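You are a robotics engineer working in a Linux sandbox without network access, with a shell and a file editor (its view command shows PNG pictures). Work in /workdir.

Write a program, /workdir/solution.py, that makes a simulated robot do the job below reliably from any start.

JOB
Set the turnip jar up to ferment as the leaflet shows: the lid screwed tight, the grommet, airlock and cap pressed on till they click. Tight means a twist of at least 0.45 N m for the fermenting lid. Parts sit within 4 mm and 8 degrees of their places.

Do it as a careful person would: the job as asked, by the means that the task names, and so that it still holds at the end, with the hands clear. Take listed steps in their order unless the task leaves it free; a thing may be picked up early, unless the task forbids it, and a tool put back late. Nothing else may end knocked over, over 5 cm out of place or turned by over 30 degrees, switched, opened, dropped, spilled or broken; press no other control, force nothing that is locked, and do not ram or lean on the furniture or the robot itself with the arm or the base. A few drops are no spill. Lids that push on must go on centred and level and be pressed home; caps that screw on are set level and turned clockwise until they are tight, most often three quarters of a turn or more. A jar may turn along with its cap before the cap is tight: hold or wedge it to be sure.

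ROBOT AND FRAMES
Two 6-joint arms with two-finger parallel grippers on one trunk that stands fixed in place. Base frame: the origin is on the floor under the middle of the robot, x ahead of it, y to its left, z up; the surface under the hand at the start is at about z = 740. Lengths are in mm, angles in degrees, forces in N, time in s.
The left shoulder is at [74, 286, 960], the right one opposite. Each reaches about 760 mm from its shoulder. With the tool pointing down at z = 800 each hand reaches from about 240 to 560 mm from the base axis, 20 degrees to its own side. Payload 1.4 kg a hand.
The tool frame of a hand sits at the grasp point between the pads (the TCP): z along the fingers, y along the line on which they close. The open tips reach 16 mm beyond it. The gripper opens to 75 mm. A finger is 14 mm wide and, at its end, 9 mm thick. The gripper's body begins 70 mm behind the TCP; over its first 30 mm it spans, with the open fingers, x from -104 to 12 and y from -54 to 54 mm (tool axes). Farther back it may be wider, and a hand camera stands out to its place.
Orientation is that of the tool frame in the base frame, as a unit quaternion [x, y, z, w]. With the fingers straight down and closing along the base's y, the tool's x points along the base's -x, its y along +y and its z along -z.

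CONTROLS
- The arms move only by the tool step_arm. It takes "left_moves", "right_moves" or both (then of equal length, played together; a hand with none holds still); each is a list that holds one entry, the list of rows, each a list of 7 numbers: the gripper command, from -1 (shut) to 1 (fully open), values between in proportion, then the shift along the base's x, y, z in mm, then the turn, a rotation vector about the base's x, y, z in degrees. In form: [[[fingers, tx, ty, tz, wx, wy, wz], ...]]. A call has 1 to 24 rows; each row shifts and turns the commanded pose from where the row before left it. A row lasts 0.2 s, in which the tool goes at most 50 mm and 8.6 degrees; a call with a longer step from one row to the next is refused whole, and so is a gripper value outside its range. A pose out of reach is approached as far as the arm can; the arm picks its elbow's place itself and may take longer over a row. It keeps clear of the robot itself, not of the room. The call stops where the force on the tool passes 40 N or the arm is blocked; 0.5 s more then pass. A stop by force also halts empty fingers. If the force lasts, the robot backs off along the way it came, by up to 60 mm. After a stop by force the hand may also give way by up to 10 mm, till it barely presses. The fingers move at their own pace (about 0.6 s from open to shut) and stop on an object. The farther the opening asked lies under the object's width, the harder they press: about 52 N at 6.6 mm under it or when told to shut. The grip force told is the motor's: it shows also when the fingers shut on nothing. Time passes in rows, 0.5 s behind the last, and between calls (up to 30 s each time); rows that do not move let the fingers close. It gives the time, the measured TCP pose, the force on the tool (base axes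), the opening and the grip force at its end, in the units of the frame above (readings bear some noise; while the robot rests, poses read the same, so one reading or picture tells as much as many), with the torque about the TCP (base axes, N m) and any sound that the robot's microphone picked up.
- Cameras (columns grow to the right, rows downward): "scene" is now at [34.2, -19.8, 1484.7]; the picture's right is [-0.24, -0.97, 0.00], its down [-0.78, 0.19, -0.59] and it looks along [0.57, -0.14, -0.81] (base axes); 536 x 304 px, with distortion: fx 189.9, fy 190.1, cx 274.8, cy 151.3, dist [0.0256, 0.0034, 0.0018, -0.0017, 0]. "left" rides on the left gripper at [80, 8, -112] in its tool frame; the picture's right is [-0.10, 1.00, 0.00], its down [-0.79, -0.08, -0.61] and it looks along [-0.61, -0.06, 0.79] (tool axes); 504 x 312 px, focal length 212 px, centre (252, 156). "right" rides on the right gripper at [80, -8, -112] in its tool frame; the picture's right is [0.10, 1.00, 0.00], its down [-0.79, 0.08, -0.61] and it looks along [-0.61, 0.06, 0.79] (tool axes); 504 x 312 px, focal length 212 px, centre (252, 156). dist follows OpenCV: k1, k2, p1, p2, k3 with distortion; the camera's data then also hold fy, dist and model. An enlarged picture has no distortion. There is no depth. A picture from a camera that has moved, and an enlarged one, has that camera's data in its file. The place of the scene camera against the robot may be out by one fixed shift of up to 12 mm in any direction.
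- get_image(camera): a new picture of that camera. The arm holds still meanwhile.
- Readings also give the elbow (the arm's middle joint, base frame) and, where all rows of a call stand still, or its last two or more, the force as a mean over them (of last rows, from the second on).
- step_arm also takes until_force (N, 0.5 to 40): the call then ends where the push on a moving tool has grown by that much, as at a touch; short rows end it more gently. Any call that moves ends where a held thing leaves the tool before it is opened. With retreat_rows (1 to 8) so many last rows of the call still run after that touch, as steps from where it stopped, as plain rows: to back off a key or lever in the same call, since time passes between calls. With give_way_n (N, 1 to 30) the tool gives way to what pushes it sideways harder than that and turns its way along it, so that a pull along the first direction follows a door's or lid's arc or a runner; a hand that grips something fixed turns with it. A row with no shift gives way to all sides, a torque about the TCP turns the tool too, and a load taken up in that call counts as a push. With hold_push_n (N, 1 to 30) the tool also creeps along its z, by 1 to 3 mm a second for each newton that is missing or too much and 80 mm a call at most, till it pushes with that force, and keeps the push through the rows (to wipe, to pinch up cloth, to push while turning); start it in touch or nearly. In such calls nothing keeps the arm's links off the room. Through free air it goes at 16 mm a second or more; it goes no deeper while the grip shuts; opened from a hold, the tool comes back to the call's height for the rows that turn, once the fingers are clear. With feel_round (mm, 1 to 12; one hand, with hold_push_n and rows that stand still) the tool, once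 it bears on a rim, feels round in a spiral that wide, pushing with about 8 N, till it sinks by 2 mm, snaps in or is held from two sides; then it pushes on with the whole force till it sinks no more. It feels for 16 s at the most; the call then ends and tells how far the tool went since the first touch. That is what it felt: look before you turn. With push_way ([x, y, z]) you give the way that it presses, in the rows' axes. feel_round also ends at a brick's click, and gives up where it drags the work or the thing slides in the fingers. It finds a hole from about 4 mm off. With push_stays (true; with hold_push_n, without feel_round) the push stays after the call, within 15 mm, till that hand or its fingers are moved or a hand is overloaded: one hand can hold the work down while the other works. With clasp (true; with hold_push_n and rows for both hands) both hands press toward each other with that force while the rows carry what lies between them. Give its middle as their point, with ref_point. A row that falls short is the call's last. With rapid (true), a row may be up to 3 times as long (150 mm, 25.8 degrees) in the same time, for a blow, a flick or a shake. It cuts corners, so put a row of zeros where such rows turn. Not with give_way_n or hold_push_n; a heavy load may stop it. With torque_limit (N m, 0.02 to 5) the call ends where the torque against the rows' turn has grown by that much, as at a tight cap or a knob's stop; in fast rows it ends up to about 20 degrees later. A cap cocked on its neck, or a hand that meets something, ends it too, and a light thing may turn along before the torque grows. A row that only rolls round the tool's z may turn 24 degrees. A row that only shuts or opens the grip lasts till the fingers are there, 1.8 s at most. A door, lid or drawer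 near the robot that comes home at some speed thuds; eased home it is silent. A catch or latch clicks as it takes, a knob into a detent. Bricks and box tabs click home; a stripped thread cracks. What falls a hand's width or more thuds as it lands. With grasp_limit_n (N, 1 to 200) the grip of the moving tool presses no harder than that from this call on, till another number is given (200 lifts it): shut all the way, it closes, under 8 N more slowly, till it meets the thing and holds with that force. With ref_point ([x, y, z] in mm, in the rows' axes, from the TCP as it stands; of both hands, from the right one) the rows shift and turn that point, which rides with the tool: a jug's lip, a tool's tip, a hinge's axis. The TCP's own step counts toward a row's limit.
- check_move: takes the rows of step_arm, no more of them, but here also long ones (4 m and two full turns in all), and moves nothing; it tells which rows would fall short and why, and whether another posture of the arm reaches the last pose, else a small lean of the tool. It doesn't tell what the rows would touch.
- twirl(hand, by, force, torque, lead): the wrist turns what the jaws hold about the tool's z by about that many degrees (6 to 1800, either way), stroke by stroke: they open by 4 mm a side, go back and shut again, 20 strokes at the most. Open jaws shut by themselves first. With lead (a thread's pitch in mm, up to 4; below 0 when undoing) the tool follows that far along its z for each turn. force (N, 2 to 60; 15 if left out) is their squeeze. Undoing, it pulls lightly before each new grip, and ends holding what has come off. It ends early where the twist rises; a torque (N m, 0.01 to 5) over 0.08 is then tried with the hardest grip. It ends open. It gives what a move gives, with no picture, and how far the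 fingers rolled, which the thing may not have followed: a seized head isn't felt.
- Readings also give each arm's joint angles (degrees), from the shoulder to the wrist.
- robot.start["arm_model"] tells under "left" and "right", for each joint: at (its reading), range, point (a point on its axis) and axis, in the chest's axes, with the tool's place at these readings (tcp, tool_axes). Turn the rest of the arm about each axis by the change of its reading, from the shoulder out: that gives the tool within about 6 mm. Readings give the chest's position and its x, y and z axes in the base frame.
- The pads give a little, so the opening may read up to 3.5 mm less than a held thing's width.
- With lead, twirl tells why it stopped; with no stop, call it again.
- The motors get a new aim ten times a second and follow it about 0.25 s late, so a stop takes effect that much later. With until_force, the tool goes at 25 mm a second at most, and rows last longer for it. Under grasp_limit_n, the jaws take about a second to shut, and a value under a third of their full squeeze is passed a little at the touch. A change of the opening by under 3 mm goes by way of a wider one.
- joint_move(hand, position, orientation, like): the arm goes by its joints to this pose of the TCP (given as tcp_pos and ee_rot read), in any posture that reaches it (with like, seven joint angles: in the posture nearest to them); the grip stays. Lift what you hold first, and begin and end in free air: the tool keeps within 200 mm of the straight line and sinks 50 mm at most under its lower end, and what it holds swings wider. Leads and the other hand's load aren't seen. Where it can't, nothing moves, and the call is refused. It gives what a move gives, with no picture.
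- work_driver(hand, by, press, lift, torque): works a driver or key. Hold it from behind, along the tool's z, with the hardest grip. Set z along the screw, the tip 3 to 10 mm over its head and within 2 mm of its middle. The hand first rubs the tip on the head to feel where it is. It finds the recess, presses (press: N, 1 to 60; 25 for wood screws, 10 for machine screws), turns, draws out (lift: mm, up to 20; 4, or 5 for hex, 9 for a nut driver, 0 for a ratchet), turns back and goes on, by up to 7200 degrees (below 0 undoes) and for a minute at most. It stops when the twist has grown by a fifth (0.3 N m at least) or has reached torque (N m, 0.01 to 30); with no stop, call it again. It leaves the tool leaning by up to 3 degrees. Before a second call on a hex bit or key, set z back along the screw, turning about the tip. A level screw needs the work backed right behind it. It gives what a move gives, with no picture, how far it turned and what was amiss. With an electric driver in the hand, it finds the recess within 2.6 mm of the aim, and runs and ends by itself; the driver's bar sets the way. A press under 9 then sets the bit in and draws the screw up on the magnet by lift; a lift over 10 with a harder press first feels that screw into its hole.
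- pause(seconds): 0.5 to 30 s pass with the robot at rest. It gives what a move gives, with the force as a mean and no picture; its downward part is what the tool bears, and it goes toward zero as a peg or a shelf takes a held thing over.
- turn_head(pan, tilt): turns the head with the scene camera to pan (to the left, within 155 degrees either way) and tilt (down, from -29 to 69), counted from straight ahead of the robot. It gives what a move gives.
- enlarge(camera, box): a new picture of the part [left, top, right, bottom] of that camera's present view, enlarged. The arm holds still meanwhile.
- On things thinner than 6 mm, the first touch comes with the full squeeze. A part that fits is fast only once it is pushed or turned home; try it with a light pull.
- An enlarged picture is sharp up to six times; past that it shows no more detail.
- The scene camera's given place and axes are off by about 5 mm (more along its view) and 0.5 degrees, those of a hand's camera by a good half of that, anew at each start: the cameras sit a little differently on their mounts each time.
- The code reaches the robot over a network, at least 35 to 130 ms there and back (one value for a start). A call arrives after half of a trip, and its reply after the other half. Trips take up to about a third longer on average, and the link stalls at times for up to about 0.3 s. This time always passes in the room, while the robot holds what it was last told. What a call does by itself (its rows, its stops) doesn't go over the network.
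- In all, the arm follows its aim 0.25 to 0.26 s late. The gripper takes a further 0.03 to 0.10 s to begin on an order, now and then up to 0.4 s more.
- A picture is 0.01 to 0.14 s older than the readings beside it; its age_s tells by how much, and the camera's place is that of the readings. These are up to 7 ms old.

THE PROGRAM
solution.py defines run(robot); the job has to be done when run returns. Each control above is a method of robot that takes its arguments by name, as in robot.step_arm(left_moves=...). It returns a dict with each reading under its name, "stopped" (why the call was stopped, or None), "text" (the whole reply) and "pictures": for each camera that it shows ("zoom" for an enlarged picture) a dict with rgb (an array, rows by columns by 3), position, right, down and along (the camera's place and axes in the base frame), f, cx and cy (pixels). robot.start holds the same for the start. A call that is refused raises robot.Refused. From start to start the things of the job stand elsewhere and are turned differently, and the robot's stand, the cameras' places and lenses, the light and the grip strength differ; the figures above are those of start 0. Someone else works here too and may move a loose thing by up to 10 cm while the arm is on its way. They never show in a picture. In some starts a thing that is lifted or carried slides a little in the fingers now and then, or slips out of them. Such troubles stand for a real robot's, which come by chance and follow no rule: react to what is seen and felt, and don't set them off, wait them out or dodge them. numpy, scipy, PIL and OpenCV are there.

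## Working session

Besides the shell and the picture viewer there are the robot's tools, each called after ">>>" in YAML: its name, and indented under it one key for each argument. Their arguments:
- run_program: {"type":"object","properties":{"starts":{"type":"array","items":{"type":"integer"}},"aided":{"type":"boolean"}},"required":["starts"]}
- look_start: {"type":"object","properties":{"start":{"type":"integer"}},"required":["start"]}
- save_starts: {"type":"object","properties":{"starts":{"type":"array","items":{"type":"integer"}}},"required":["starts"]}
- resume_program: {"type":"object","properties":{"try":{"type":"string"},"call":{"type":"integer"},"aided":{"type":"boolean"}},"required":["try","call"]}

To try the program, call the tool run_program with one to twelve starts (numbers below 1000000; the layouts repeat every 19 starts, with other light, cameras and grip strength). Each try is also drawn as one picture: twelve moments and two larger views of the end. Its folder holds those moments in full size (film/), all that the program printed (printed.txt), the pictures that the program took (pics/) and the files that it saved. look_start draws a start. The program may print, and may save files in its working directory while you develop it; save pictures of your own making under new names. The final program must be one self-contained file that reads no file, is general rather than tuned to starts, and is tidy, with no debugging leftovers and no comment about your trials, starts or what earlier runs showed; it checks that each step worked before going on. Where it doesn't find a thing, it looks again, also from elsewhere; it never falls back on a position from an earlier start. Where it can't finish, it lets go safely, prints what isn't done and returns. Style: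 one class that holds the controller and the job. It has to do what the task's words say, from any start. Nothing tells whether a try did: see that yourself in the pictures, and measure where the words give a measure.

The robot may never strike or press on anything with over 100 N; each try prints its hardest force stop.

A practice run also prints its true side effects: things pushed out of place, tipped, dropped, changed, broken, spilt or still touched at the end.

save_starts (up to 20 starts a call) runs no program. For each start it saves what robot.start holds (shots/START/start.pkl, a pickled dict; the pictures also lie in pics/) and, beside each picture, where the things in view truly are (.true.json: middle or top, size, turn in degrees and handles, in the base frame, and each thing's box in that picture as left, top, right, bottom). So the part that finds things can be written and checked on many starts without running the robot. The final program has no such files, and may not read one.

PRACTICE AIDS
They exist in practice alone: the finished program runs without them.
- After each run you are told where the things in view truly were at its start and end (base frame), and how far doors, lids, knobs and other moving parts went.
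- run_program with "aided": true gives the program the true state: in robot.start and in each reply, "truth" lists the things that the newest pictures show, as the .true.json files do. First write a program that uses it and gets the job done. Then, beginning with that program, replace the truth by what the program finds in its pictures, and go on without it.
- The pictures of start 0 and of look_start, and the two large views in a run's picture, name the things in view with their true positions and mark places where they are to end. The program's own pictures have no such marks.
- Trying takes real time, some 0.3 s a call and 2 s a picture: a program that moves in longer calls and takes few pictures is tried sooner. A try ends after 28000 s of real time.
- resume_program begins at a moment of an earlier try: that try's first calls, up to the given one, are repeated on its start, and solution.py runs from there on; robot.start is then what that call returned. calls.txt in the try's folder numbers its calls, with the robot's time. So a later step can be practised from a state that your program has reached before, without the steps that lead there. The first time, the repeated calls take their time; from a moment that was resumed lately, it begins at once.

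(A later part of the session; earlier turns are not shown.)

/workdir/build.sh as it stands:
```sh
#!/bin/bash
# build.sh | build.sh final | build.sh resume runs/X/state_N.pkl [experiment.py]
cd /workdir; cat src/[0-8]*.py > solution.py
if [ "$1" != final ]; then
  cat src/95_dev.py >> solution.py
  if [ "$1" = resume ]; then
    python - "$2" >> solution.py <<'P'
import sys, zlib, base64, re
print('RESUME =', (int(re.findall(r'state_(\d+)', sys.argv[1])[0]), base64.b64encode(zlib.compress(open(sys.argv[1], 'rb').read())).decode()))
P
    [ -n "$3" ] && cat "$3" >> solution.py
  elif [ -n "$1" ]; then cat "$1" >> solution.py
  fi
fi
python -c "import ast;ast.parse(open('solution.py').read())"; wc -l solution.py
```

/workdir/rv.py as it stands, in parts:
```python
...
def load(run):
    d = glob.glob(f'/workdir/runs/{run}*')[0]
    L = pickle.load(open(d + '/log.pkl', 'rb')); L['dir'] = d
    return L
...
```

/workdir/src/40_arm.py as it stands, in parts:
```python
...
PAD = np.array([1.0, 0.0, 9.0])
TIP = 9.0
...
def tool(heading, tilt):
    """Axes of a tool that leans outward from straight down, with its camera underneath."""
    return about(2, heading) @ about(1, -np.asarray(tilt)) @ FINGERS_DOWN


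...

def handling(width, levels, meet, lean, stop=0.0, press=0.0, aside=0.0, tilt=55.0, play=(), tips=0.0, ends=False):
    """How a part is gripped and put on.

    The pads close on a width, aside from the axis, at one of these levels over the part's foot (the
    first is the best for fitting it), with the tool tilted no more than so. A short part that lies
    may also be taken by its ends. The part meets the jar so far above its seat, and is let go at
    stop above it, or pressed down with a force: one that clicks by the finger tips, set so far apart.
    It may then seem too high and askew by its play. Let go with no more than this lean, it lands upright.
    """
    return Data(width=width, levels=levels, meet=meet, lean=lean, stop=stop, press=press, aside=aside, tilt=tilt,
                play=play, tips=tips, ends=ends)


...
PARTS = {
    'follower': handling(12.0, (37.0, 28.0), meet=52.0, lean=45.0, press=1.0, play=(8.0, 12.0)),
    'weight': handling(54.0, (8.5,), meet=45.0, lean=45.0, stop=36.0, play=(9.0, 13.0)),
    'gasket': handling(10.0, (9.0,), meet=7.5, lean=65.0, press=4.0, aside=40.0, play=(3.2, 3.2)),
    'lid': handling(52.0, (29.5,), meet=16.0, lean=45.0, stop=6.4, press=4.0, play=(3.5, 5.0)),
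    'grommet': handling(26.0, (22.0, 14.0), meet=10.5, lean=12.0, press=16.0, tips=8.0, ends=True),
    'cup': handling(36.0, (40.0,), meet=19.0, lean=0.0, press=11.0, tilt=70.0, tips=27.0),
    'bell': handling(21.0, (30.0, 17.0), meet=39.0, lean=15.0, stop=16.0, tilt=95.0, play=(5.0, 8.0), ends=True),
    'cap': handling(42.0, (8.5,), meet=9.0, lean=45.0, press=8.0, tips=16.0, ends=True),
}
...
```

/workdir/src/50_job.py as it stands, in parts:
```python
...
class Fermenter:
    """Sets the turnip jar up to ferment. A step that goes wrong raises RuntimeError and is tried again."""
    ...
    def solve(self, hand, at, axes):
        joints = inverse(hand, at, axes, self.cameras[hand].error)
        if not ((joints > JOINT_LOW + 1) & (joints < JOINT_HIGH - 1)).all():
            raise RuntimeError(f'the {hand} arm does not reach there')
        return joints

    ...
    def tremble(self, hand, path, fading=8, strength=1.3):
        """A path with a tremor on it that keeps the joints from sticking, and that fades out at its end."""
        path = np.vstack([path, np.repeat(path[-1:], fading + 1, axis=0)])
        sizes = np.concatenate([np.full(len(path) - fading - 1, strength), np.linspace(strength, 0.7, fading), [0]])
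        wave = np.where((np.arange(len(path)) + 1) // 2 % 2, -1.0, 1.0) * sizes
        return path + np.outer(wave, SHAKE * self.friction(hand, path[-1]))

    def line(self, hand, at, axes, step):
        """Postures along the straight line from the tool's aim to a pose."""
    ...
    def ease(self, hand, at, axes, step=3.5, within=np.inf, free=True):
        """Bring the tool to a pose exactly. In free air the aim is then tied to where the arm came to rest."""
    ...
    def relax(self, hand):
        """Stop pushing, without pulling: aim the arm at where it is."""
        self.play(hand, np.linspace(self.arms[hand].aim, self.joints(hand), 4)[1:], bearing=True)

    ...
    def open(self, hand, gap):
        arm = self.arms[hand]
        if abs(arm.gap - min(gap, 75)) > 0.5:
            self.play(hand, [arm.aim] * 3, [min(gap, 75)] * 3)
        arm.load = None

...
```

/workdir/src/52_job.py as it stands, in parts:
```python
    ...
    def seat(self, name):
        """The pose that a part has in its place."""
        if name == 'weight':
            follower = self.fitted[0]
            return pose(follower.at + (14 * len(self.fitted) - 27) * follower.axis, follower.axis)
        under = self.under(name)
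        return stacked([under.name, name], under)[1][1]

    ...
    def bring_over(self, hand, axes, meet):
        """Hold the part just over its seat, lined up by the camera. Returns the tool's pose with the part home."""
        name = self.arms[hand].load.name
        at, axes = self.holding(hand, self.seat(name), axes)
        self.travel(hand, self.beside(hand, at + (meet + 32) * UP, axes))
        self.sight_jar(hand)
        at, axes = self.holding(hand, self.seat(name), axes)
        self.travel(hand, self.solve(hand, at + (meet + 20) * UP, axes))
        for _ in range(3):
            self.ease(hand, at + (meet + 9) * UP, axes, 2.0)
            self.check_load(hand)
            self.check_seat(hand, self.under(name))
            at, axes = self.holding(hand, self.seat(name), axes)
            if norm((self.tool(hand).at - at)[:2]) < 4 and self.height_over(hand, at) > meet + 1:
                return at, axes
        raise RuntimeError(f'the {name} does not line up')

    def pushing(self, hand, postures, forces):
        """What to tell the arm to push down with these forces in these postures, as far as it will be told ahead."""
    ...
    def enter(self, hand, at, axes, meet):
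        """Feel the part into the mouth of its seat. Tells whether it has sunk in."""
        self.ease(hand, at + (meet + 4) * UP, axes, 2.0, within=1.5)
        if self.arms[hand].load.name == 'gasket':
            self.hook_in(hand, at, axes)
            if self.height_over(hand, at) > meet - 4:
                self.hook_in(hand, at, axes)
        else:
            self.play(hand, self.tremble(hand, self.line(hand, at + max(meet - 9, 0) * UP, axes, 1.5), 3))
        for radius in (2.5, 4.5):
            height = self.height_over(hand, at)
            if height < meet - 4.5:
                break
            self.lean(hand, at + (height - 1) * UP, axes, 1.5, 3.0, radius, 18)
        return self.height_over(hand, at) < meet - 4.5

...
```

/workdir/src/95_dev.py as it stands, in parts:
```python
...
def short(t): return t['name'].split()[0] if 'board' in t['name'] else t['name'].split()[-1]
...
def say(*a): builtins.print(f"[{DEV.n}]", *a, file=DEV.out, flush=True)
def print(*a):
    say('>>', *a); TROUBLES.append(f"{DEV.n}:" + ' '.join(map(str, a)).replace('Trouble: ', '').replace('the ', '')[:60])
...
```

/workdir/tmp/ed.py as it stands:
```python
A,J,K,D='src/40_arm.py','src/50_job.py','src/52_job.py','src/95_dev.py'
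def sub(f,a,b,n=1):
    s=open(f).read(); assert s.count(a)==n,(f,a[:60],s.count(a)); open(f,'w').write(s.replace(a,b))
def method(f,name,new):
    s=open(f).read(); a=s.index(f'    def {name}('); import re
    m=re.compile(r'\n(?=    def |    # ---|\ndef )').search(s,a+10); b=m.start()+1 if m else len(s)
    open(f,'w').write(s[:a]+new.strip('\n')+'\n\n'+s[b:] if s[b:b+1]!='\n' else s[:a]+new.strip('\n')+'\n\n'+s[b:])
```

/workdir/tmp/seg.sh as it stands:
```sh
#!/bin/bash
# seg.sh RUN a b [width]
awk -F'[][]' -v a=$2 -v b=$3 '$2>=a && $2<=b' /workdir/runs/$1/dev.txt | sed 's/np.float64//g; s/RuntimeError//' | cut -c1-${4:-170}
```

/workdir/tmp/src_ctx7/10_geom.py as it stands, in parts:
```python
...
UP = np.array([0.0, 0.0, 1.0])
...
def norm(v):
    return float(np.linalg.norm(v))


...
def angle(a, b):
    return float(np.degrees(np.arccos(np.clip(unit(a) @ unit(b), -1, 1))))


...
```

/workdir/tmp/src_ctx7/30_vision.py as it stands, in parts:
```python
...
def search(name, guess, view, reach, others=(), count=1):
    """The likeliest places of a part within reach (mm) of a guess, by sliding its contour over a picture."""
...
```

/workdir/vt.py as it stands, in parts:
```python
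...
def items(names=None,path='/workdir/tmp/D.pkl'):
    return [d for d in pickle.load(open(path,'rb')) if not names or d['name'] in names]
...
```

```bash
cd /workdir; cut -c1-170 runs/041_start55/dev.txt | tail -42
```

```text
[508] inspect cap sc0.86/1.00 [ 382.4 -198.5  753.4] T12.1 err[ 1.4 -0.5  1.4] T13 y137
[508] pick cap hd-51 left L2 a0 r0 tilt50 cost1.9 to hd-40 
[512] inspect cap sc0.90/1.00 [ 381.9 -198.5  753.3] T12.4 err[ 0.9 -0.5  1.3] T13 y137
[516] grasp cap gap 41.0 [0.2 0.5 0.8] [0.1, -0.4, -0.4]
[518] load sc0.86/0.72 n1 gap 41.0 [ 2.9 -0.5 10.3] phi51 [ 376.6 -191.5  785.5] T11.4 err[ 0.6 -0.5  2.5] T12 y137
[518] onward left L2 a0 r0 tilt50 cost0.9 to hd-40 
[520] sight lid sc0.91/0.89 [440.3 -75.  895.2] T0.7 err[2.3 1.  0.2] T0 y-28
[523] load sc0.94/0.71 n1 gap 41.0 [ 2.6 -0.5 10.6] phi51 [445.3 -74.4 992.7] T1.8 err[ 3.3 -0.4  1.7] T2 y148
[524] refit cup sc0.75/0.89 [440.3 -76.3 941.6] T2.7 err[ 2.3 -0.3  0.6] T0 y39 
[526] load sc0.93/0.74 n1 gap 41.0 [ 2.7 -1.1 11. ] phi51 [440.  -76.4 989.1] T2.6 err[ 3.  -0.4  1.1] T3 y148
[527] refit cup sc0.68/0.80 [440.2 -76.4 941.4] T1.9 err[ 2.2 -0.4  0.4] T0 y39 
[529] enter True [-0.3 -0.2  4.1] 9.0
[529] entered go915 cp941 cp977/3 [-0.3 -0.2  4.1] [-0.9, 2.4, -1.2] [-0.01, -0.03, 0.03]
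[531] let go go915 cp941 cp975
[536] X start [([438.0, -76.0, 975.0], 0, 148.0)] [ 0.2 -1.1  6.9]
[537] X static 1 [([438.0, -76.0, 975.0], 0, 148.0)] [-1.1  0.6  2.6] [2.4, -1.0, 1.3]
[538] X static 2 [([438.0, -76.0, 974.0], 0, 148.0)] [-1.3  1.8  0.5] [1.8, -1.6, 3.0]
[539] X static 3 [([438.0, -76.0, 974.0], 0, 148.0)] [-1.1  2.1  0.1] [1.0, -3.1, 4.7]
[540] X static 4 [([438.0, -76.0, 974.0], 0, 148.0)] [-1.7  1.7 -0.6] [0.0, -0.8, 2.9]
[541] X static 3 [([438.0, -76.0, 974.0], 0, 148.0)] [-1.5  1.5 -0.1] [2.3, -1.9, 3.8]
[542] X static 2 [([438.0, -76.0, 974.0], 0, 148.0)] [-1.6  1.6  0.3] [1.1, -1.6, 3.0]
[543] X shake 3 [([439.0, -77.0, 974.0], 1, 148.0)] [ 0.5  0.8 -0.4] [-1.5, -0.7, 2.2]
[544] X shake 3 [([439.0, -77.0, 974.0], 1, 148.0)] [ 1.   0.5 -0.4] [1.9, -2.0, 4.3]
[545] X shake 3 [([438.0, -76.0, 974.0], 0, 148.0)] [ 0.2  1.6 -0.3] [-1.9, 1.1, 2.7]
[546] X shake 2 [([438.0, -76.0, 974.0], 0, 148.0)] [1.2 1.2 0.1] [0.5, -0.6, 2.0]
[547] X shake 2 [([438.0, -76.0, 974.0], 0, 148.0)] [ 1.  -0.1  0.1] [1.8, -1.3, 2.5]
[548] X shake 2 [([439.0, -76.0, 974.0], 1, 148.0)] [ 0.8 -0.5  0.1] [0.3, 0.8, 2.6]
[549] X shake 1 [([438.0, -76.0, 974.0], 1, 148.0)] [ 2.3 -1.3  0.5] [1.9, -2.0, 2.1]
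[550] X shake 1 [([438.0, -76.0, 974.0], 0, 148.0)] [ 0.9 -0.3  0.7] [2.2, -1.4, 1.8]
[551] X shake 1 [([438.0, -76.0, 975.0], 0, 148.0)] [ 0.8 -0.2  0.6] [0.7, -1.6, 2.0]
[552] X shake 0.5 [([438.0, -76.0, 975.0], 0, 148.0)] [-0.1  0.3  0.8] [-1.3, -0.6, -0.1]
[553] X shake 0.5 [([438.0, -76.0, 975.0], 0, 148.0)] [ 1.4 -1.4  0.8] [2.0, -3.0, 2.0]
[554] X shake 0 [([438.0, -76.0, 975.0], 0, 148.0)] [ 0.6 -1.4  1.1] [1.2, -1.0, 0.4]
[555] X shake 0 [([438.0, -76.0, 975.0], 0, 148.0)] [-0.4 -1.1  1.2] [1.9, -1.5, 1.3]
[556] X shake 5 [([438.0, -76.0, 973.0], 0, 148.0)] [-1.2 -0.1 -2. ] [2.2, -1.6, 6.0]
[557] X shake 5 [([438.0, -76.0, 973.0], 0, 148.0)] [-0.3 -0.7 -2.1] [1.9, -2.2, 4.6]
[558] X shake 8 [([438.0, -76.0, 973.0], 0, 148.0)] [-0.3  1.2 -3.3] [0.1, -0.6, 9.4]
[559] X shake 8 [([438.0, -76.0, 973.0], 0, 148.0)] [-0.7  1.3 -3.2] [0.7, -1.4, 7.8]
[559] END cpu7
```

```bash
cd /workdir; ls runs | tr '\n' ' '; for r in runs/02[0-9]_* runs/030_*; do if grep -q "tips on cap\|press_home cap" $r/dev.txt 2>/dev/null; then echo "== $r"; grep -A14 "tips on cap" $r/dev.txt | cut -c1-130 | head -18; fi; done
```

```text
001_start0 003_start6 004_start1 004_start6 005_start1 005_start6 006_start6 007_start6 008_start0 008_start14 008_start15 008_start17 008_start18 008_start2 008_start4 008_start5 008_start8 008_start9 009_start0 009_start25 009_start44 010_start6 011_start6 012_start6 013_start6 014_start6 015_start6 016_start6 017_start6 018_start6 019_start6 020_start6 021_start6 022_start6 023_start2 023_start4 023_start6 023_start9 024_start11 024_start13 024_start6 024_start7 025_start6 026_start6 027_start6 028_start6 029_start6 030_start6 031_start0 031_start14 031_start18 031_start9 032_start0 033_start0 034_start0 035_start0 035_start4 035_start8 035_start9 036_start38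 036_start46 036_start47 036_start55 037_start46 038_start46 039_start55 040_start55 041_start55 == runs/027_start6
[484] tips on cap go914 cp940 cp973 [ 0.5 -0.8  3.9] [3.0, 2.1, 4.9] [-0.03, 0.03, -0.02]
[495] HEARD pop [0.6, 0.1, 12.0]
[495] F11 go914 cp940 cp973 [-0.  -1.8  1.8] [0.6, 0.1, 12.0] [-0.04, -0.11, 0.0]
[496] HEARD pop [2.4, 0.9, 16.4]
[496] F12 go913 cp940 cp973 [ 0.4 -2.6  1.2] [2.4, 0.9, 16.4] [-0.09, -0.07, -0.01]
[504] == down from 20
[509] HEARD snap [0.5, 0.9, 7.8]
[509] F5 go914 cp940 cp973 [-0.6 -1.6  2.5] [0.5, 0.9, 7.8] [-0.09, -0.06, 0.02]
[510] F2 go914 cp940 cp974 [-0.1 -1.6  3.1] [-1.4, -1.4, 2.5] [-0.1, -0.02, -0.01]
[512] off go914 cp940 cp973
[515] tips on cap go914 cp940/2 cp974/2 [ 1.3 -0.   3.8] [5.1, 3.4, 7.3] [-0.09, 0.0, -0.02]
[519] F4 go914 cp940 cp974/2 [0.5 0.3 3.1] [0.9, 0.9, 6.3] [0.02, -0.07, 0.01]
[520] F5 go914 cp940 cp974 [0.4 0.1 2.8] [-0.5, -1.7, 6.7] [0.0, -0.09, -0.01]
[521] F6 go914 cp940 cp973 [-0.2  0.2  2.4] [-1.9, -1.9, 6.3] [0.01, -0.12, 0.02]
[528] HEARD pop [-2.3, -0.9, 12.2]
[528] F13 go913 cp940 cp973 [ 0.4 -2.3  1. ] [-2.3, -0.9, 12.2] [0.01, -0.14, -0.02]
[532] HEARD snap [-0.5, -0.2, 19.7]
[532] F17 go913 cp940 cp973 [-1.3 -3.  -0.1] [-0.5, -0.2, 19.7] [-0.07, -0.14, -0.02]
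```

```bash
cd /workdir; for r in 026 027 028 029 030; do echo "== $r"; grep -i "HEARD\|tips on\|entered\|let go\|press_home\|pull" runs/${r}_start6/dev.txt | cut -c1-110 | tail -16; done; ls runs/036_start55/state*; ls runs/036_start47/state*
```

```text
== 026
[368] HEARD snap [0.1, 0.6, 2.7]
[382] == pull
[433] == pull
[474] == pull
== 027
[415] tips on cup go914 cp941 [0.7 0.9 3.2] [1.5, 1.2, 0.6] [-0.06, 0.07, -0.02]
[419] HEARD snap [3.0, 1.7, 3.1]
[478] entered go914 cp940 cp974 [-0.1  0.   2.6] [2.3, 2.6, 2.1] [0.01, 0.04, -0.01]
[480] let go go914 cp940 cp973
[483] HEARD snap [-1.2, -1.0, -0.2]
[484] tips on cap go914 cp940 cp973 [ 0.5 -0.8  3.9] [3.0, 2.1, 4.9] [-0.03, 0.03, -0.02]
[495] HEARD pop [0.6, 0.1, 12.0]
[496] HEARD pop [2.4, 0.9, 16.4]
[509] HEARD snap [0.5, 0.9, 7.8]
[515] tips on cap go914 cp940/2 cp974/2 [ 1.3 -0.   3.8] [5.1, 3.4, 7.3] [-0.09, 0.0, -0.02]
[528] HEARD pop [-2.3, -0.9, 12.2]
[532] HEARD snap [-0.5, -0.2, 19.7]
[533] HEARD pop [-1.0, 0.3, 20.4]
[543] HEARD snap [4.2, 3.0, 11.1]
[552] == pull
[555] HEARD pop [0.4, 0.5, -3.2]
== 028
== 029
== 030
runs/036_start55/state_000.pkl
runs/036_start55/state_057.pkl
runs/036_start55/state_085.pkl
runs/036_start55/state_118.pkl
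runs/036_start55/state_148.pkl
runs/036_start55/state_191.pkl
runs/036_start55/state_230.pkl
runs/036_start55/state_259.pkl
runs/036_start55/state_335.pkl
runs/036_start55/state_364.pkl
runs/036_start55/state_407.pkl
runs/036_start55/state_448.pkl
runs/036_start55/state_473.pkl
runs/036_start55/state_503.pkl
runs/036_start55/state_576.pkl
runs/036_start47/state_000.pkl
runs/036_start47/state_053.pkl
runs/036_start47/state_086.pkl
runs/036_start47/state_118.pkl
runs/036_start47/state_149.pkl
runs/036_start47/state_193.pkl
runs/036_start47/state_230.pkl
runs/036_start47/state_280.pkl
runs/036_start47/state_322.pkl
runs/036_start47/state_362.pkl
runs/036_start47/state_391.pkl
runs/036_start47/state_467.pkl
runs/036_start47/state_497.pkl
runs/036_start47/state_521.pkl
runs/036_start47/state_559.pkl
runs/036_start47/state_593.pkl
runs/036_start47/state_626.pkl
runs/036_start47/state_658.pkl
```

```bash
cd /workdir; cat > tmp/e1.py <<'E'
exec(open('tmp/ed.py').read())
sub(A,"def handling(width, levels, meet, lean, stop=0.0, press=0.0, aside=0.0, tilt=55.0, play=(), tips=0.0, ends=False):",
"def handling(width, levels, meet, lean, feel=3.0, stop=0.0, press=0.0, aside=0.0, tilt=55.0, play=(), tips=0.0,\n             ends=False):")
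sub(A,"""The part meets the jar so far above its seat, and is let go at
    stop above it, or pressed down with a force: one that clicks by the finger tips, set so far apart.
    It may then seem too high and askew by its play. Let go with no more than this lean, it lands upright.
""","""The part meets the jar so far above its seat, and feels for the way in
    with a force. It is let go at stop above the seat, or pressed down with a force: one that clicks
    by the finger tips, set so far apart. It may then seem too high and askew by its play.
    Let go with no more than this lean, it lands upright.
""")
sub(A,"""    return Data(width=width, levels=levels, meet=meet, lean=lean, stop=stop, press=press, aside=aside, tilt=tilt,
                play=play, tips=tips, ends=ends)""","""    return Data(width=width, levels=levels, meet=meet, lean=lean, feel=feel, stop=stop, press=press, aside=aside,
                tilt=tilt, play=play, tips=tips, ends=ends)""")
sub(A,"meet=19.0, lean=0.0, press=11.0","meet=19.0, lean=0.0, feel=2.0, press=11.0")
sub(A,"meet=9.0, lean=45.0, press=8.0","meet=9.0, lean=45.0, feel=1.3, press=8.0")
sub(K,"""        self.ease(hand, at + (meet + 4) * UP, axes, 2.0, within=1.5)
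        if self.arms[hand].load.name == 'gasket':
""","""        name = self.arms[hand].load.name
        self.ease(hand, at + (meet + 4) * UP, axes, 2.0, within=1.5)
        if name == 'gasket':
""")
sub(K,"axes, 1.5, 3.0, radius, 18)","axes, PARTS[name].feel / 2, PARTS[name].feel, radius, 18)")
E
python tmp/e1.py; cat > tmp/xm.py <<'E'

_press = Fermenter.press_home
def capat(b): return [(x['centre'], x['tilt'], x['yaw']) for x in b.now.get('truth') or [] if short(x) == 'cap']
def press_modes(b, hand, name, axes, high):
    if name != 'cap': return _press(b, hand, name, axes, high)
    at = b.seat(name).at + (7 + TIP) * UP - axes @ PAD
    b.ease(hand, at + (high + 9) * UP, axes, 2.5)
    b.open(hand, 16)
    posture, s = b.solve(hand, at, axes), b.snaps
    b.ease(hand, at + (high + 7) * UP, axes, 2.0, within=1.5)
    push = lambda f, n: b.pushing(hand, [posture] * n, [f] * n)
    up = lambda h, n: np.array([b.solve(hand, at + h * UP, axes)] * n)
    modes = [('down', lambda: np.vstack([b.line(hand, at, axes, 1.0), np.linspace(posture, push(1, 1)[0], 4)]))]
    modes += [('static%d' % f, lambda f=f: push(f, 2)) for f in (2, 3, 4, 5)]
    modes += [('rub%d' % f, lambda f=f: b.tremble(hand, push(f, 6), 3, 1.3)) for f in (4, 3, 2, 1.5)]
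    modes += [('static5', lambda: push(5, 2)), ('release', lambda: np.vstack([push(-1.5, 2), up(6, 2)]))]
    modes += [('hover%.0f' % h, lambda h=h: b.tremble(hand, up(h, 8), 3, 1.3)) for h in (3, 2, 1, 0)]
    for f in (2, 3, 4):
        modes += [('lift', lambda: b.tremble(hand, up(6, 2), 4, 1.1)), ('tap%d' % f, lambda f=f: push(f, 3))]
    for tag, path in modes:
        b.play(hand, path(), bearing=True)
        say('X', tag, capat(b), b.tool(hand).at - at, b.now[hand + '_force'])
        if b.snaps > s:
            print('CAP', tag, 't%.0f' % angle(axes[:, 2], -UP))
            return b.relax(hand)
    b.relax(hand); print('CAP none')
    return _press(b, hand, name, axes, high)
Fermenter.press_home = press_modes
E
./build.sh tmp/xm.py
```

```text
2404 solution.py
```

>>> run_program:
  starts: [20,21,22,24]
  aided: true

```text
start 20: the program ran to its end; ended at 981 s after 470 calls; force stops 0; side effects: none; picture: runs/042_start20/film.png
truly, at the start (base frame, mm): turnip jar middle [501.0, 50.0, 815.0], turned 91.0 degrees; pickle follower middle [522.0, 341.0, 772.0], turned 16.0 degrees; stoneware weight middle [287.0, 334.0, 755.0], turned 165.0 degrees; stoneware weight middle [331.0, 80.0, 747.0], turned 49.0 degrees; jar gasket middle [461.0, 231.0, 761.0], turned -94.0 degrees; airlock bell middle [278.0, -351.0, 757.0], turned -108.0 degrees; fermenting lid middle [451.0, -106.0, 766.0], turned 72.0 degrees; lid grommet middle [263.0, -111.0, 750.0], turned 93.0 degrees; airlock cup middle [511.0, -243.0, 782.0], turned 74.0 degrees; airlock cap middle [429.0, -252.0, 755.0], turned -124.0 degrees; white fermenting board middle [410.0, 290.0, 748.0], turned -94.0 degrees; grey fermenting board middle [428.0, -191.0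, 754.0], turned -92.0 degrees
truly, at the end (base frame, mm): turnip jar middle [500.0, 51.0, 815.0], turned 88.0 degrees; pickle follower middle [502.0, 72.0, 862.0], turned -17.0 degrees; jar gasket middle [502.0, 72.0, 888.0], turned -105.0 degrees; airlock bell middle [499.0, 73.0, 951.0], turned 1.0 degrees; fermenting lid middle [501.0, 72.0, 895.0], turned -97.0 degrees; airlock cup middle [501.0, 72.0, 940.0], turned 104.0 degrees; airlock cap middle [501.0, 72.0, 973.0], turned -83.0 degrees; white fermenting board middle [410.0, 290.0, 748.0], turned -94.0 degrees; grey fermenting board middle [430.0, -191.0, 754.0], turned -92.0 degrees
463:CAP release t41 | 470:The jar is set up.

start 21: the program ran to its end; ended at 1031 s after 491 calls; force stops 0; side effects: none; picture: runs/042_start21/film.png
truly, at the start (base frame, mm): turnip jar middle [466.0, 28.0, 815.0], turned -81.0 degrees; pickle follower middle [417.0, 324.0, 772.0], turned -174.0 degrees; stoneware weight middle [334.0, 64.0, 747.0], turned -148.0 degrees; stoneware weight middle [584.0, -22.0, 747.0], turned 154.0 degrees; jar gasket middle [535.0, 216.0, 761.0], turned -91.0 degrees; airlock bell middle [335.0, -368.0, 757.0], turned 7.0 degrees; fermenting lid middle [480.0, -261.0, 766.0], turned 13.0 degrees; lid grommet middle [472.0, -356.0, 750.0], turned 178.0 degrees; airlock cap middle [345.0, -38.0, 747.0], turned -150.0 degrees; grey fermenting board middle [476.0, -205.0, 754.0], turned -90.0 degrees; white fermenting board middle [481.0, 273.0, 748.0], turned -91.0 degrees
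truly, at the end (base frame, mm): turnip jar middle [466.0, 30.0, 815.0], turned -86.0 degrees; pickle follower middle [466.0, 10.0, 862.0], turned 152.0 degrees; stoneware weight middle [465.0, 9.0, 849.0], turned -172.0 degrees; stoneware weight middle [466.0, 10.0, 863.0], turned 113.0 degrees; jar gasket middle [468.0, 10.0, 888.0], turned -118.0 degrees; airlock bell middle [468.0, 9.0, 951.0], turned 78.0 degrees; fermenting lid middle [467.0, 9.0, 895.0], turned -147.0 degrees; lid grommet middle [467.0, 9.0, 914.0], turned -143.0 degrees; airlock cup middle [467.0, 9.0, 940.0], turned 169.0 degrees; airlock cap middle [467.0, 9.0, 973.0], turned -139.0 degrees; white fermenting board middle [482.0, 273.0, 748.0], turned -91.0 degrees; grey fermenting board middle [476.0, -205.0, 754.0], turned -90.0 degrees
483:CAP hover3 t36 | 491:The jar is set up.

start 22: the program ran to its end; ended at 1171 s after 569 calls; force stops 0; side effects: none; picture: runs/042_start22/film.png
truly, at the start (base frame, mm): turnip jar middle [500.0, 24.0, 815.0], turned 172.0 degrees; pickle follower middle [417.0, 198.0, 772.0], turned 77.0 degrees; stoneware weight middle [475.0, 379.0, 755.0], turned 8.0 degrees; stoneware weight middle [375.0, 375.0, 751.0], turned -133.0 degrees; jar gasket middle [587.0, 226.0, 761.0], turned -87.0 degrees; airlock bell middle [531.0, -362.0, 757.0], turned 116.0 degrees; fermenting lid middle [535.0, -171.0, 766.0], turned -30.0 degrees; lid grommet middle [365.0, 17.0, 750.0], turned 62.0 degrees; airlock cup middle [625.0, -342.0, 774.0], turned 137.0 degrees; airlock cap middle [423.0, -189.0, 755.0], turned -73.0 degrees; grey fermenting board middle [526.0, -205.0, 754.0], turned -90.0 degrees; white fermenting board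 middle [530.0, 278.0, 748.0], turned -87.0 degrees
truly, at the end (base frame, mm): turnip jar middle [458.0, 5.0, 815.0], turned 43.0 degrees; pickle follower middle [475.0, 21.0, 862.0], turned -61.0 degrees; stoneware weight middle [474.0, 20.0, 863.0], turned -148.0 degrees; stoneware weight middle [474.0, 20.0, 849.0], turned 68.0 degrees; jar gasket middle [474.0, 20.0, 888.0], turned 117.0 degrees; airlock bell middle [474.0, 19.0, 951.0], turned 166.0 degrees; fermenting lid middle [474.0, 19.0, 895.0], turned 4.0 degrees; lid grommet middle [474.0, 19.0, 914.0], turned 52.0 degrees; airlock cup middle [474.0, 19.0, 940.0], turned 176.0 degrees; airlock cap middle [474.0, 19.0, 973.0], turned -33.0 degrees; white fermenting board middle [530.0, 278.0, 748.0], turned -87.0 degrees
191:lid is not where it was seen | 224:lid does not go in | 561:CAP rub1 t36 | 569:The jar is set up.

start 24: the program ran to its end; ended at 984 s after 507 calls; force stops 0; side effects: none; picture: runs/042_start24/film.png
truly, at the start (base frame, mm): turnip jar middle [345.0, 78.0, 815.0], turned 107.0 degrees; pickle follower middle [307.0, 294.0, 772.0], turned 178.0 degrees; stoneware weight middle [309.0, 439.0, 755.0], turned 109.0 degrees; stoneware weight middle [500.0, 431.0, 755.0], turned 104.0 degrees; jar gasket middle [465.0, 261.0, 761.0], turned -93.0 degrees; airlock bell middle [332.0, -57.0, 765.0], turned 25.0 degrees; fermenting lid middle [470.0, -124.0, 766.0], turned 4.0 degrees; lid grommet middle [510.0, 79.0, 750.0], turned 133.0 degrees; airlock cup middle [269.0, -123.0, 774.0], turned -13.0 degrees; airlock cap middle [340.0, -316.0, 747.0], turned 86.0 degrees; white fermenting board middle [413.0, 319.0, 748.0], turned -93.0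 degrees; grey fermenting board middle [426.0, -155.0, 754.0], turned -90.0 degrees
truly, at the end (base frame, mm): turnip jar middle [342.0, 86.0, 815.0], turned 93.0 degrees; pickle follower middle [342.0, 106.0, 862.0], turned 174.0 degrees; stoneware weight middle [342.0, 106.0, 863.0], turned 40.0 degrees; jar gasket middle [341.0, 107.0, 888.0], turned -149.0 degrees; airlock bell middle [341.0, 107.0, 951.0], turned 44.0 degrees; fermenting lid middle [341.0, 107.0, 895.0], turned -155.0 degrees; lid grommet middle [341.0, 107.0, 914.0], turned 132.0 degrees; airlock cup middle [341.0, 107.0, 940.0], turned 17.0 degrees; airlock cap middle [341.0, 107.0, 973.0], turned 104.0 degrees; white fermenting board middle [413.0, 319.0, 748.0], turned -93.0 degrees; grey fermenting board middle [426.0, -155.0, 754.0], turned -90.0 degrees
499:CAP rub1 t33 | 507:The jar is set up.
```

```bash
cd /workdir; for s in 20 21 22 24; do echo "== $s"; grep "X \|HEARD" runs/042_start$s/dev.txt | tail -16 | cut -c1-140; done
```

```text
== 20
[345] HEARD snap [-1.6, 0.7, -0.6]
[385] HEARD snap [0.3, -0.2, 2.2]
[453] X down [([501.0, 73.0, 973.0], 0, -84.0)] [-0.4  0.1  0.4] [3.5, 3.1, 4.1]
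[454] X static2 [([501.0, 73.0, 973.0], 0, -84.0)] [-0.7  0.5 -0.1] [5.9, 4.8, 6.2]
[455] X static3 [([501.0, 73.0, 973.0], 0, -84.0)] [-0.6  0.1 -0.8] [-1.9, -1.7, 2.5]
[456] X static4 [([501.0, 73.0, 973.0], 0, -84.0)] [-0.4 -0.3 -1.2] [-1.7, -1.4, 3.3]
[457] X static5 [([501.0, 73.0, 973.0], 0, -84.0)] [-0.8  0.1 -1.3] [-2.1, -2.1, 2.1]
[458] X rub4 [([501.0, 72.0, 973.0], 0, -83.0)] [-0.9  0.2 -1. ] [-1.7, 0.3, 2.6]
[459] X rub3 [([501.0, 72.0, 973.0], 0, -83.0)] [-0.9 -0.4 -0.7] [3.6, 2.4, 4.6]
[460] X rub2 [([501.0, 72.0, 973.0], 0, -83.0)] [-1.1 -0.4 -0.2] [2.2, 1.4, 4.1]
[461] X rub1 [([501.0, 72.0, 973.0], 0, -83.0)] [-0.6 -0.2 -0. ] [0.1, 0.5, 2.3]
[462] X static5 [([501.0, 72.0, 973.0], 0, -83.0)] [-1.2 -0.3 -1.3] [1.0, -0.3, 3.8]
[463] HEARD snap [-2.9, -2.0, -2.4]
[463] X release [([501.0, 72.0, 973.0], 0, -83.0)] [0.7 0.9 5.2] [-2.9, -2.0, -2.4]
== 21
[367] HEARD snap [3.1, 1.6, 5.5]
[408] HEARD snap [4.1, 1.8, 5.3]
[472] X down [([468.0, 9.0, 973.0], 0, -140.0)] [0.8 0.3 1.9] [3.1, -2.6, 3.7]
[473] X static2 [([468.0, 9.0, 973.0], 0, -140.0)] [ 0.4 -0.   1.6] [4.4, -3.1, 6.6]
[474] X static3 [([468.0, 9.0, 973.0], 0, -140.0)] [0.3 0.1 1.1] [2.9, -1.7, 6.3]
[475] X static4 [([468.0, 9.0, 973.0], 0, -140.0)] [0.3 0.2 0.8] [4.0, -2.2, 8.5]
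[476] X static5 [([468.0, 9.0, 973.0], 0, -140.0)] [-0.1 -0.1  0.4] [3.9, -1.9, 8.6]
[477] X rub4 [([467.0, 9.0, 973.0], 0, -140.0)] [-0.8  0.4  0.9] [0.6, 0.3, 4.2]
[478] X rub3 [([467.0, 9.0, 973.0], 0, -140.0)] [-0.5 -0.1  1.2] [-0.6, 0.1, 4.2]
[479] X rub2 [([467.0, 9.0, 973.0], 0, -140.0)] [-0.5  0.1  1.5] [-2.2, 0.3, 0.7]
[480] X rub1 [([467.0, 9.0, 973.0], 0, -139.0)] [-0.3 -0.4  1.7] [-0.7, 1.4, 1.3]
[481] X static5 [([467.0, 9.0, 973.0], 0, -139.0)] [-0.5 -0.5  0.6] [3.7, -1.3, 8.5]
[482] X release [([467.0, 9.0, 973.0], 0, -139.0)] [0.2 0.1 2.3] [-0.3, 0.3, -0.8]
[483] HEARD snap [-1.2, 1.3, -1.1]
[483] X hover3 [([467.0, 9.0, 973.0], 0, -139.0)] [-1.5 -0.   2.5] [-1.2, 1.3, -1.1]
== 22
[439] HEARD snap [1.3, -0.6, 6.1]
[486] HEARD snap [3.3, 2.0, 4.4]
[553] X down [([474.0, 20.0, 973.0], 0, -33.0)] [-0.7 -0.1  1.6] [5.1, 3.8, 3.9]
[554] X static2 [([474.0, 20.0, 973.0], 0, -33.0)] [-0.1 -0.7  1.5] [1.1, 0.8, 2.3]
[555] X static3 [([474.0, 20.0, 973.0], 0, -33.0)] [-0.1 -0.8  1.3] [-0.7, -1.0, 2.3]
[556] X static4 [([474.0, 20.0, 973.0], 0, -33.0)] [-0.1 -1.2  1.1] [2.4, 2.0, 4.3]
[557] X static5 [([474.0, 20.0, 973.0], 0, -33.0)] [-0.  -1.2  0.8] [2.2, 2.3, 5.9]
[558] X rub4 [([474.0, 19.0, 973.0], 0, -33.0)] [-0.8 -0.7  0.9] [-1.8, -1.6, 2.1]
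[559] X rub3 [([474.0, 19.0, 973.0], 0, -33.0)] [-0.6 -1.   1.2] [-2.0, -2.7, 0.6]
[560] X rub2 [([474.0, 19.0, 973.0], 0, -33.0)] [-1.2 -0.5  1.5] [-4.1, -2.3, -1.8]
[561] HEARD snap [-4.2, -3.7, -2.4]
[561] X rub1 [([474.0, 19.0, 973.0], 0, -33.0)] [-1.8 -1.9  1.5] [-4.2, -3.7, -2.4]
== 24
[361] HEARD snap [1.4, -0.7, 5.0]
[408] HEARD snap [-0.6, 0.3, 2.6]
[491] X down [([341.0, 108.0, 973.0], 0, 104.0)] [-0.3  0.7 -0.4] [3.0, 3.8, 3.4]
[492] X static2 [([341.0, 108.0, 973.0], 0, 104.0)] [ 0.2  0.2 -0.7] [0.7, 0.7, 2.7]
[493] X static3 [([341.0, 108.0, 973.0], 0, 104.0)] [ 0.1  0.1 -1. ] [1.4, 1.7, 3.5]
[494] X static4 [([341.0, 108.0, 973.0], 0, 104.0)] [-0.6  0.3 -1.3] [1.6, 2.9, 5.0]
[495] X static5 [([341.0, 107.0, 973.0], 0, 104.0)] [-0.3 -0.1 -1.5] [0.5, 1.1, 4.6]
[496] X rub4 [([341.0, 107.0, 973.0], 0, 104.0)] [-0.9 -0.3 -1.3] [-0.2, 1.0, 3.2]
[497] X rub3 [([341.0, 107.0, 973.0], 0, 104.0)] [-0.8 -0.3 -1.1] [0.5, -1.3, 2.2]
[498] X rub2 [([341.0, 107.0, 973.0], 0, 104.0)] [-0.6 -0.3 -0.8] [2.1, 3.0, 3.0]
[499] HEARD snap [-2.2, -2.6, -1.8]
[499] X rub1 [([341.0, 107.0, 973.0], 0, 104.0)] [-1.4 -2.1 -0.7] [-2.2, -2.6, -1.8]
```

```bash
cd /workdir; tmp/seg.sh 042_start22 186 262 170
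```

```text
[191] RAISE inspect ('the lid is not where it was seen') sc0.30/1.00
[191] >> Trouble: the lid is not where it was seen
[193] --- step 4 lid 376s cpu59
[202] survey lid gro cup bel cap jar [480.6  26.5 816.8] 2.0
[204] inspect lid sc0.83/1.00 [ 554.3 -225.7  765.9] T0.0 err[ 1.3 -3.7 -0.1] T0 y-32
[204] pick lid hd10 right L12 a0 r0 tilt35 cost-1.5 to hd40 
[208] inspect lid sc0.84/1.00 [ 554.4 -227.5  766. ] T0.0 err[ 1.4 -5.5 -0. ] T0 y-32
[211] grasp lid gap 50.8 [0.3 0.7 2. ] [-2.7, -0.2, -0.1]
[213] load sc0.85/0.87 n1 gap 50.8 [ 9.3  0.3 19.4] phi35 [ 551.  -227.8  804.6] T1.2 err[ 1.  -5.8  0.6] T1 y-32
[213] onward right L12 a0 r0 tilt35 cost0.2 to hd40 
[216] sight gasket sc0.90/0.69 [480.4  24.  888.4] T0.8 err[ 1.4 -3.   0.4] T0 y-115
[219] load sc0.82/0.87 n1 gap 50.8 [ 9.8  0.3 19.5] phi35 [479.7  24.5 920. ] T0.4 err[ 1.7 -4.5  2. ] T1 y-2
[220] refit jar sc0.81/0.17 [482.6  26.8 813.4] T0.5 err[ 3.8  0.5 -1.6] T0 y171 
[223]   lean 3.0 2.5 [-0.2 -0.5  0.6] [1.5, 1.5, 3.0] [482.4  26.2 911.5] T0.3 err[ 1.4 -5.8  1.5] T2 y-2
[224]   lean 3.0 4.5 [ 0.1 -0.4  0.5] [-0.7, -0.5, 1.8] [482.7  26.3 911. ] T0.2 err[ 1.7 -5.7  1. ] T1 y-2
[224] enter False [ 0.1 -0.4 17.6] 16.0
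[224] RAISE step ('the lid does not go in') sc0.81/0.17
[224] >> Trouble: the lid does not go in
[226] --- step 4 lid 446s cpu71
[236] survey gro cup bel cap jar [482.6  26.8 813.4] 1.0
[236] onward right L12 a0 r0 tilt35 cost0.5 to hd0 
[238] sight gasket sc0.90/0.60 [481.7  24.4 887.7] T0.4 err[ 2.7 -2.6 -0.3] T0 y-114
[241] load sc0.84/0.87 n1 gap 50.8 [ 9.4  0.3 19.5] phi37 [481.   24.9 916.4] T1.4 err[ 1.  -3.1  2.4] T1 y-42
[242] refit jar sc0.94/0.19 [480.2  23.5 818.3] T0.3 err[ 1.4 -2.8  3.3] T0 y171 
[246]   lean 3.0 2.5 [-1.7 -1.  -6.3] [0.3, -0.7, -1.4] [478.3  22.4 904.5] T0.6 err[ 0.3 -3.6  1.5] T2 y-43
[246] enter True [-1.7 -1.   6.3] 16.0
[248]   lean 4.0  [-2.  -1.  -0.9] [0.3, -0.7, 2.5] [478.   22.5 903.8] T0.4 err[ 0.  -3.5  1.8] T2 y-43
[252] refit jar sc0.00/0.00 [480.2  23.5 818.3] T0.0 err[ 1.4 -2.8  3.3] T0 y171 
[252] confirm lid sc0.83/0.78 off [-0.2 -1.  -2. ] [479.9  22.6 902.7] T0.5 err[ 0.9 -3.4  1.7] T0 y-43
[252] --- step 5 grommet 507s cpu89
[256] refit lid sc0.81/0.97 [479.5  21.4 903.7] T1.0 err[ 0.5 -4.6  2.7] T0 y-43 
[258] grasp lid gap 50.7 [ 0.8 -0.4  1.1] [-0.9, 0.3, 0.2]
[262] STOPPED stopped in row 6 (right hand): the arm was blocked; the commanded pose is now the measured one
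```

```bash
cd /workdir; cat > tmp/al.py <<'E'
import glob,re,sys,numpy as np,collections
np.set_printoptions(precision=1,suppress=True)
def err(l):
    m=re.search(r'err\[([^\]]*)\]',l); return np.array([float(x) for x in m[1].split()]) if m else None
out=collections.defaultdict(list)
for f in sorted(glob.glob('runs/0[3-9][0-9]_*/dev.txt')):
    if int(f[5:8])<int(sys.argv[1]): continue
    s=ld=rf=None; part=None
    for l in open(f):
        w=l.split()
        if len(w)<2: continue
        if w[1]=='---': part=w[4]
        if w[1]=='sight': s=err(l)
        if w[1]=='load': ld=err(l)
        if w[1]=='refit': rf=err(l); seen=w[3]; what=w[2]
        if w[1]=='enter' and s is not None and ld is not None and rf is not None:
            out[part].append((f[5:-8],np.linalg.norm((s-ld)[:2]),np.linalg.norm((rf-ld)[:2]),what,seen,w[2]))
for p,v in out.items():
    print(p,len(v),'sight rms %.1f refit rms %.1f'%tuple(np.sqrt(np.mean(np.square([x[1:3] for x in v]),0))))
    if p in sys.argv[2:]:
        for x in v: print('   %s %.1f %.1f %s %s %s'%x)
E
python tmp/al.py 31 lid gasket
```

```text
follower 17 sight rms 3.2 refit rms 2.6
weight 30 sight rms 2.3 refit rms 1.3
gasket 20 sight rms 2.9 refit rms 1.7
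   031_start0 3.3 1.5 jar sc0.74/0.54 True
   031_start14 1.7 0.4 jar sc0.76/0.57 True
   031_start18 4.0 1.3 jar sc0.75/0.51 True
   031_start9 1.9 1.0 jar sc0.69/0.59 True
   035_start0 3.3 1.7 jar sc0.75/0.55 True
   035_start4 4.3 0.8 jar sc0.66/0.52 True
   035_start9 2.7 1.1 jar sc0.60/0.61 True
   036_start38 3.3 1.7 jar sc0.73/0.52 False
   036_start38 1.1 1.1 jar sc0.74/0.50 True
   036_start46 4.0 1.1 jar sc0.70/0.45 False
   036_start46 3.5 2.0 jar sc0.71/0.39 True
   036_start47 3.2 1.2 jar sc0.69/0.64 True
   036_start47 2.4 5.4 jar sc0.71/0.62 True
   036_start47 3.5 1.5 jar sc0.70/0.40 True
   036_start47 2.1 1.3 jar sc0.68/0.57 True
   036_start55 2.0 1.3 jar sc0.83/0.56 True
   042_start20 2.3 0.9 jar sc0.67/0.59 True
   042_start21 0.4 0.6 jar sc0.73/0.63 True
   042_start22 1.0 0.2 jar sc0.74/0.50 True
   042_start24 3.5 1.7 jar sc0.82/0.59 True
lid 17 sight rms 2.3 refit rms 2.1
   031_start0 3.1 1.1 jar sc0.50/0.24 True
   031_start14 2.6 3.2 jar sc0.53/0.23 False
   031_start14 3.3 1.5 jar sc0.80/0.22 True
   031_start18 2.3 1.8 jar sc0.75/0.20 True
   031_start9 2.4 1.6 jar sc0.72/0.27 True
   035_start0 3.4 1.4 jar sc0.87/0.23 True
   035_start4 2.0 1.5 jar sc0.63/0.24 True
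   035_start9 1.4 2.2 jar sc0.78/0.23 True
   036_start38 0.3 1.4 jar sc0.87/0.17 True
   036_start46 2.1 1.1 jar sc0.87/0.21 True
   036_start47 1.5 1.3 jar sc0.89/0.26 True
   036_start55 1.6 1.7 jar sc0.91/0.23 True
   042_start20 1.7 2.2 jar sc0.76/0.23 True
   042_start21 2.8 1.6 jar sc0.76/0.27 True
   042_start22 1.5 5.4 jar sc0.81/0.17 False
   042_start22 1.8 0.5 jar sc0.94/0.19 True
   042_start24 2.3 0.8 jar sc0.93/0.18 True
grommet 15 sight rms 2.1 refit rms 1.1
cup 14 sight rms 2.2 refit rms 1.4
cap 15 sight rms 2.8 refit rms 1.2
None 1 sight rms 1.6 refit rms 0.8
```

```bash
cd /workdir; sed -e 's/np.linalg.norm((s-ld)\[:2\])/np.linalg.norm((s+0.6*(rf-s)-ld)[:2])/' tmp/al.py > tmp/al2.py; python tmp/al2.py 31 lid | cut -c1-60 | head -24
```

```text
follower 17 sight rms 2.7 refit rms 2.6
weight 30 sight rms 1.3 refit rms 1.3
gasket 20 sight rms 2.0 refit rms 1.7
lid 17 sight rms 1.9 refit rms 2.1
   031_start0 1.9 1.1 jar sc0.50/0.24 True
   031_start14 2.8 3.2 jar sc0.53/0.23 False
   031_start14 2.1 1.5 jar sc0.80/0.22 True
   031_start18 2.0 1.8 jar sc0.75/0.20 True
   031_start9 1.8 1.6 jar sc0.72/0.27 True
   035_start0 1.8 1.4 jar sc0.87/0.23 True
   035_start4 1.7 1.5 jar sc0.63/0.24 True
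   035_start9 1.9 2.2 jar sc0.78/0.23 True
   036_start38 0.8 1.4 jar sc0.87/0.17 True
   036_start46 1.0 1.1 jar sc0.87/0.21 True
   036_start47 1.2 1.3 jar sc0.89/0.26 True
   036_start55 1.6 1.7 jar sc0.91/0.23 True
   042_start20 1.9 2.2 jar sc0.76/0.23 True
   042_start21 2.1 1.6 jar sc0.76/0.27 True
   042_start22 3.8 5.4 jar sc0.81/0.17 False
   042_start22 1.0 0.5 jar sc0.94/0.19 True
   042_start24 1.3 0.8 jar sc0.93/0.18 True
grommet 15 sight rms 1.4 refit rms 1.1
cup 14 sight rms 1.6 refit rms 1.4
cap 15 sight rms 1.6 refit rms 1.2
```

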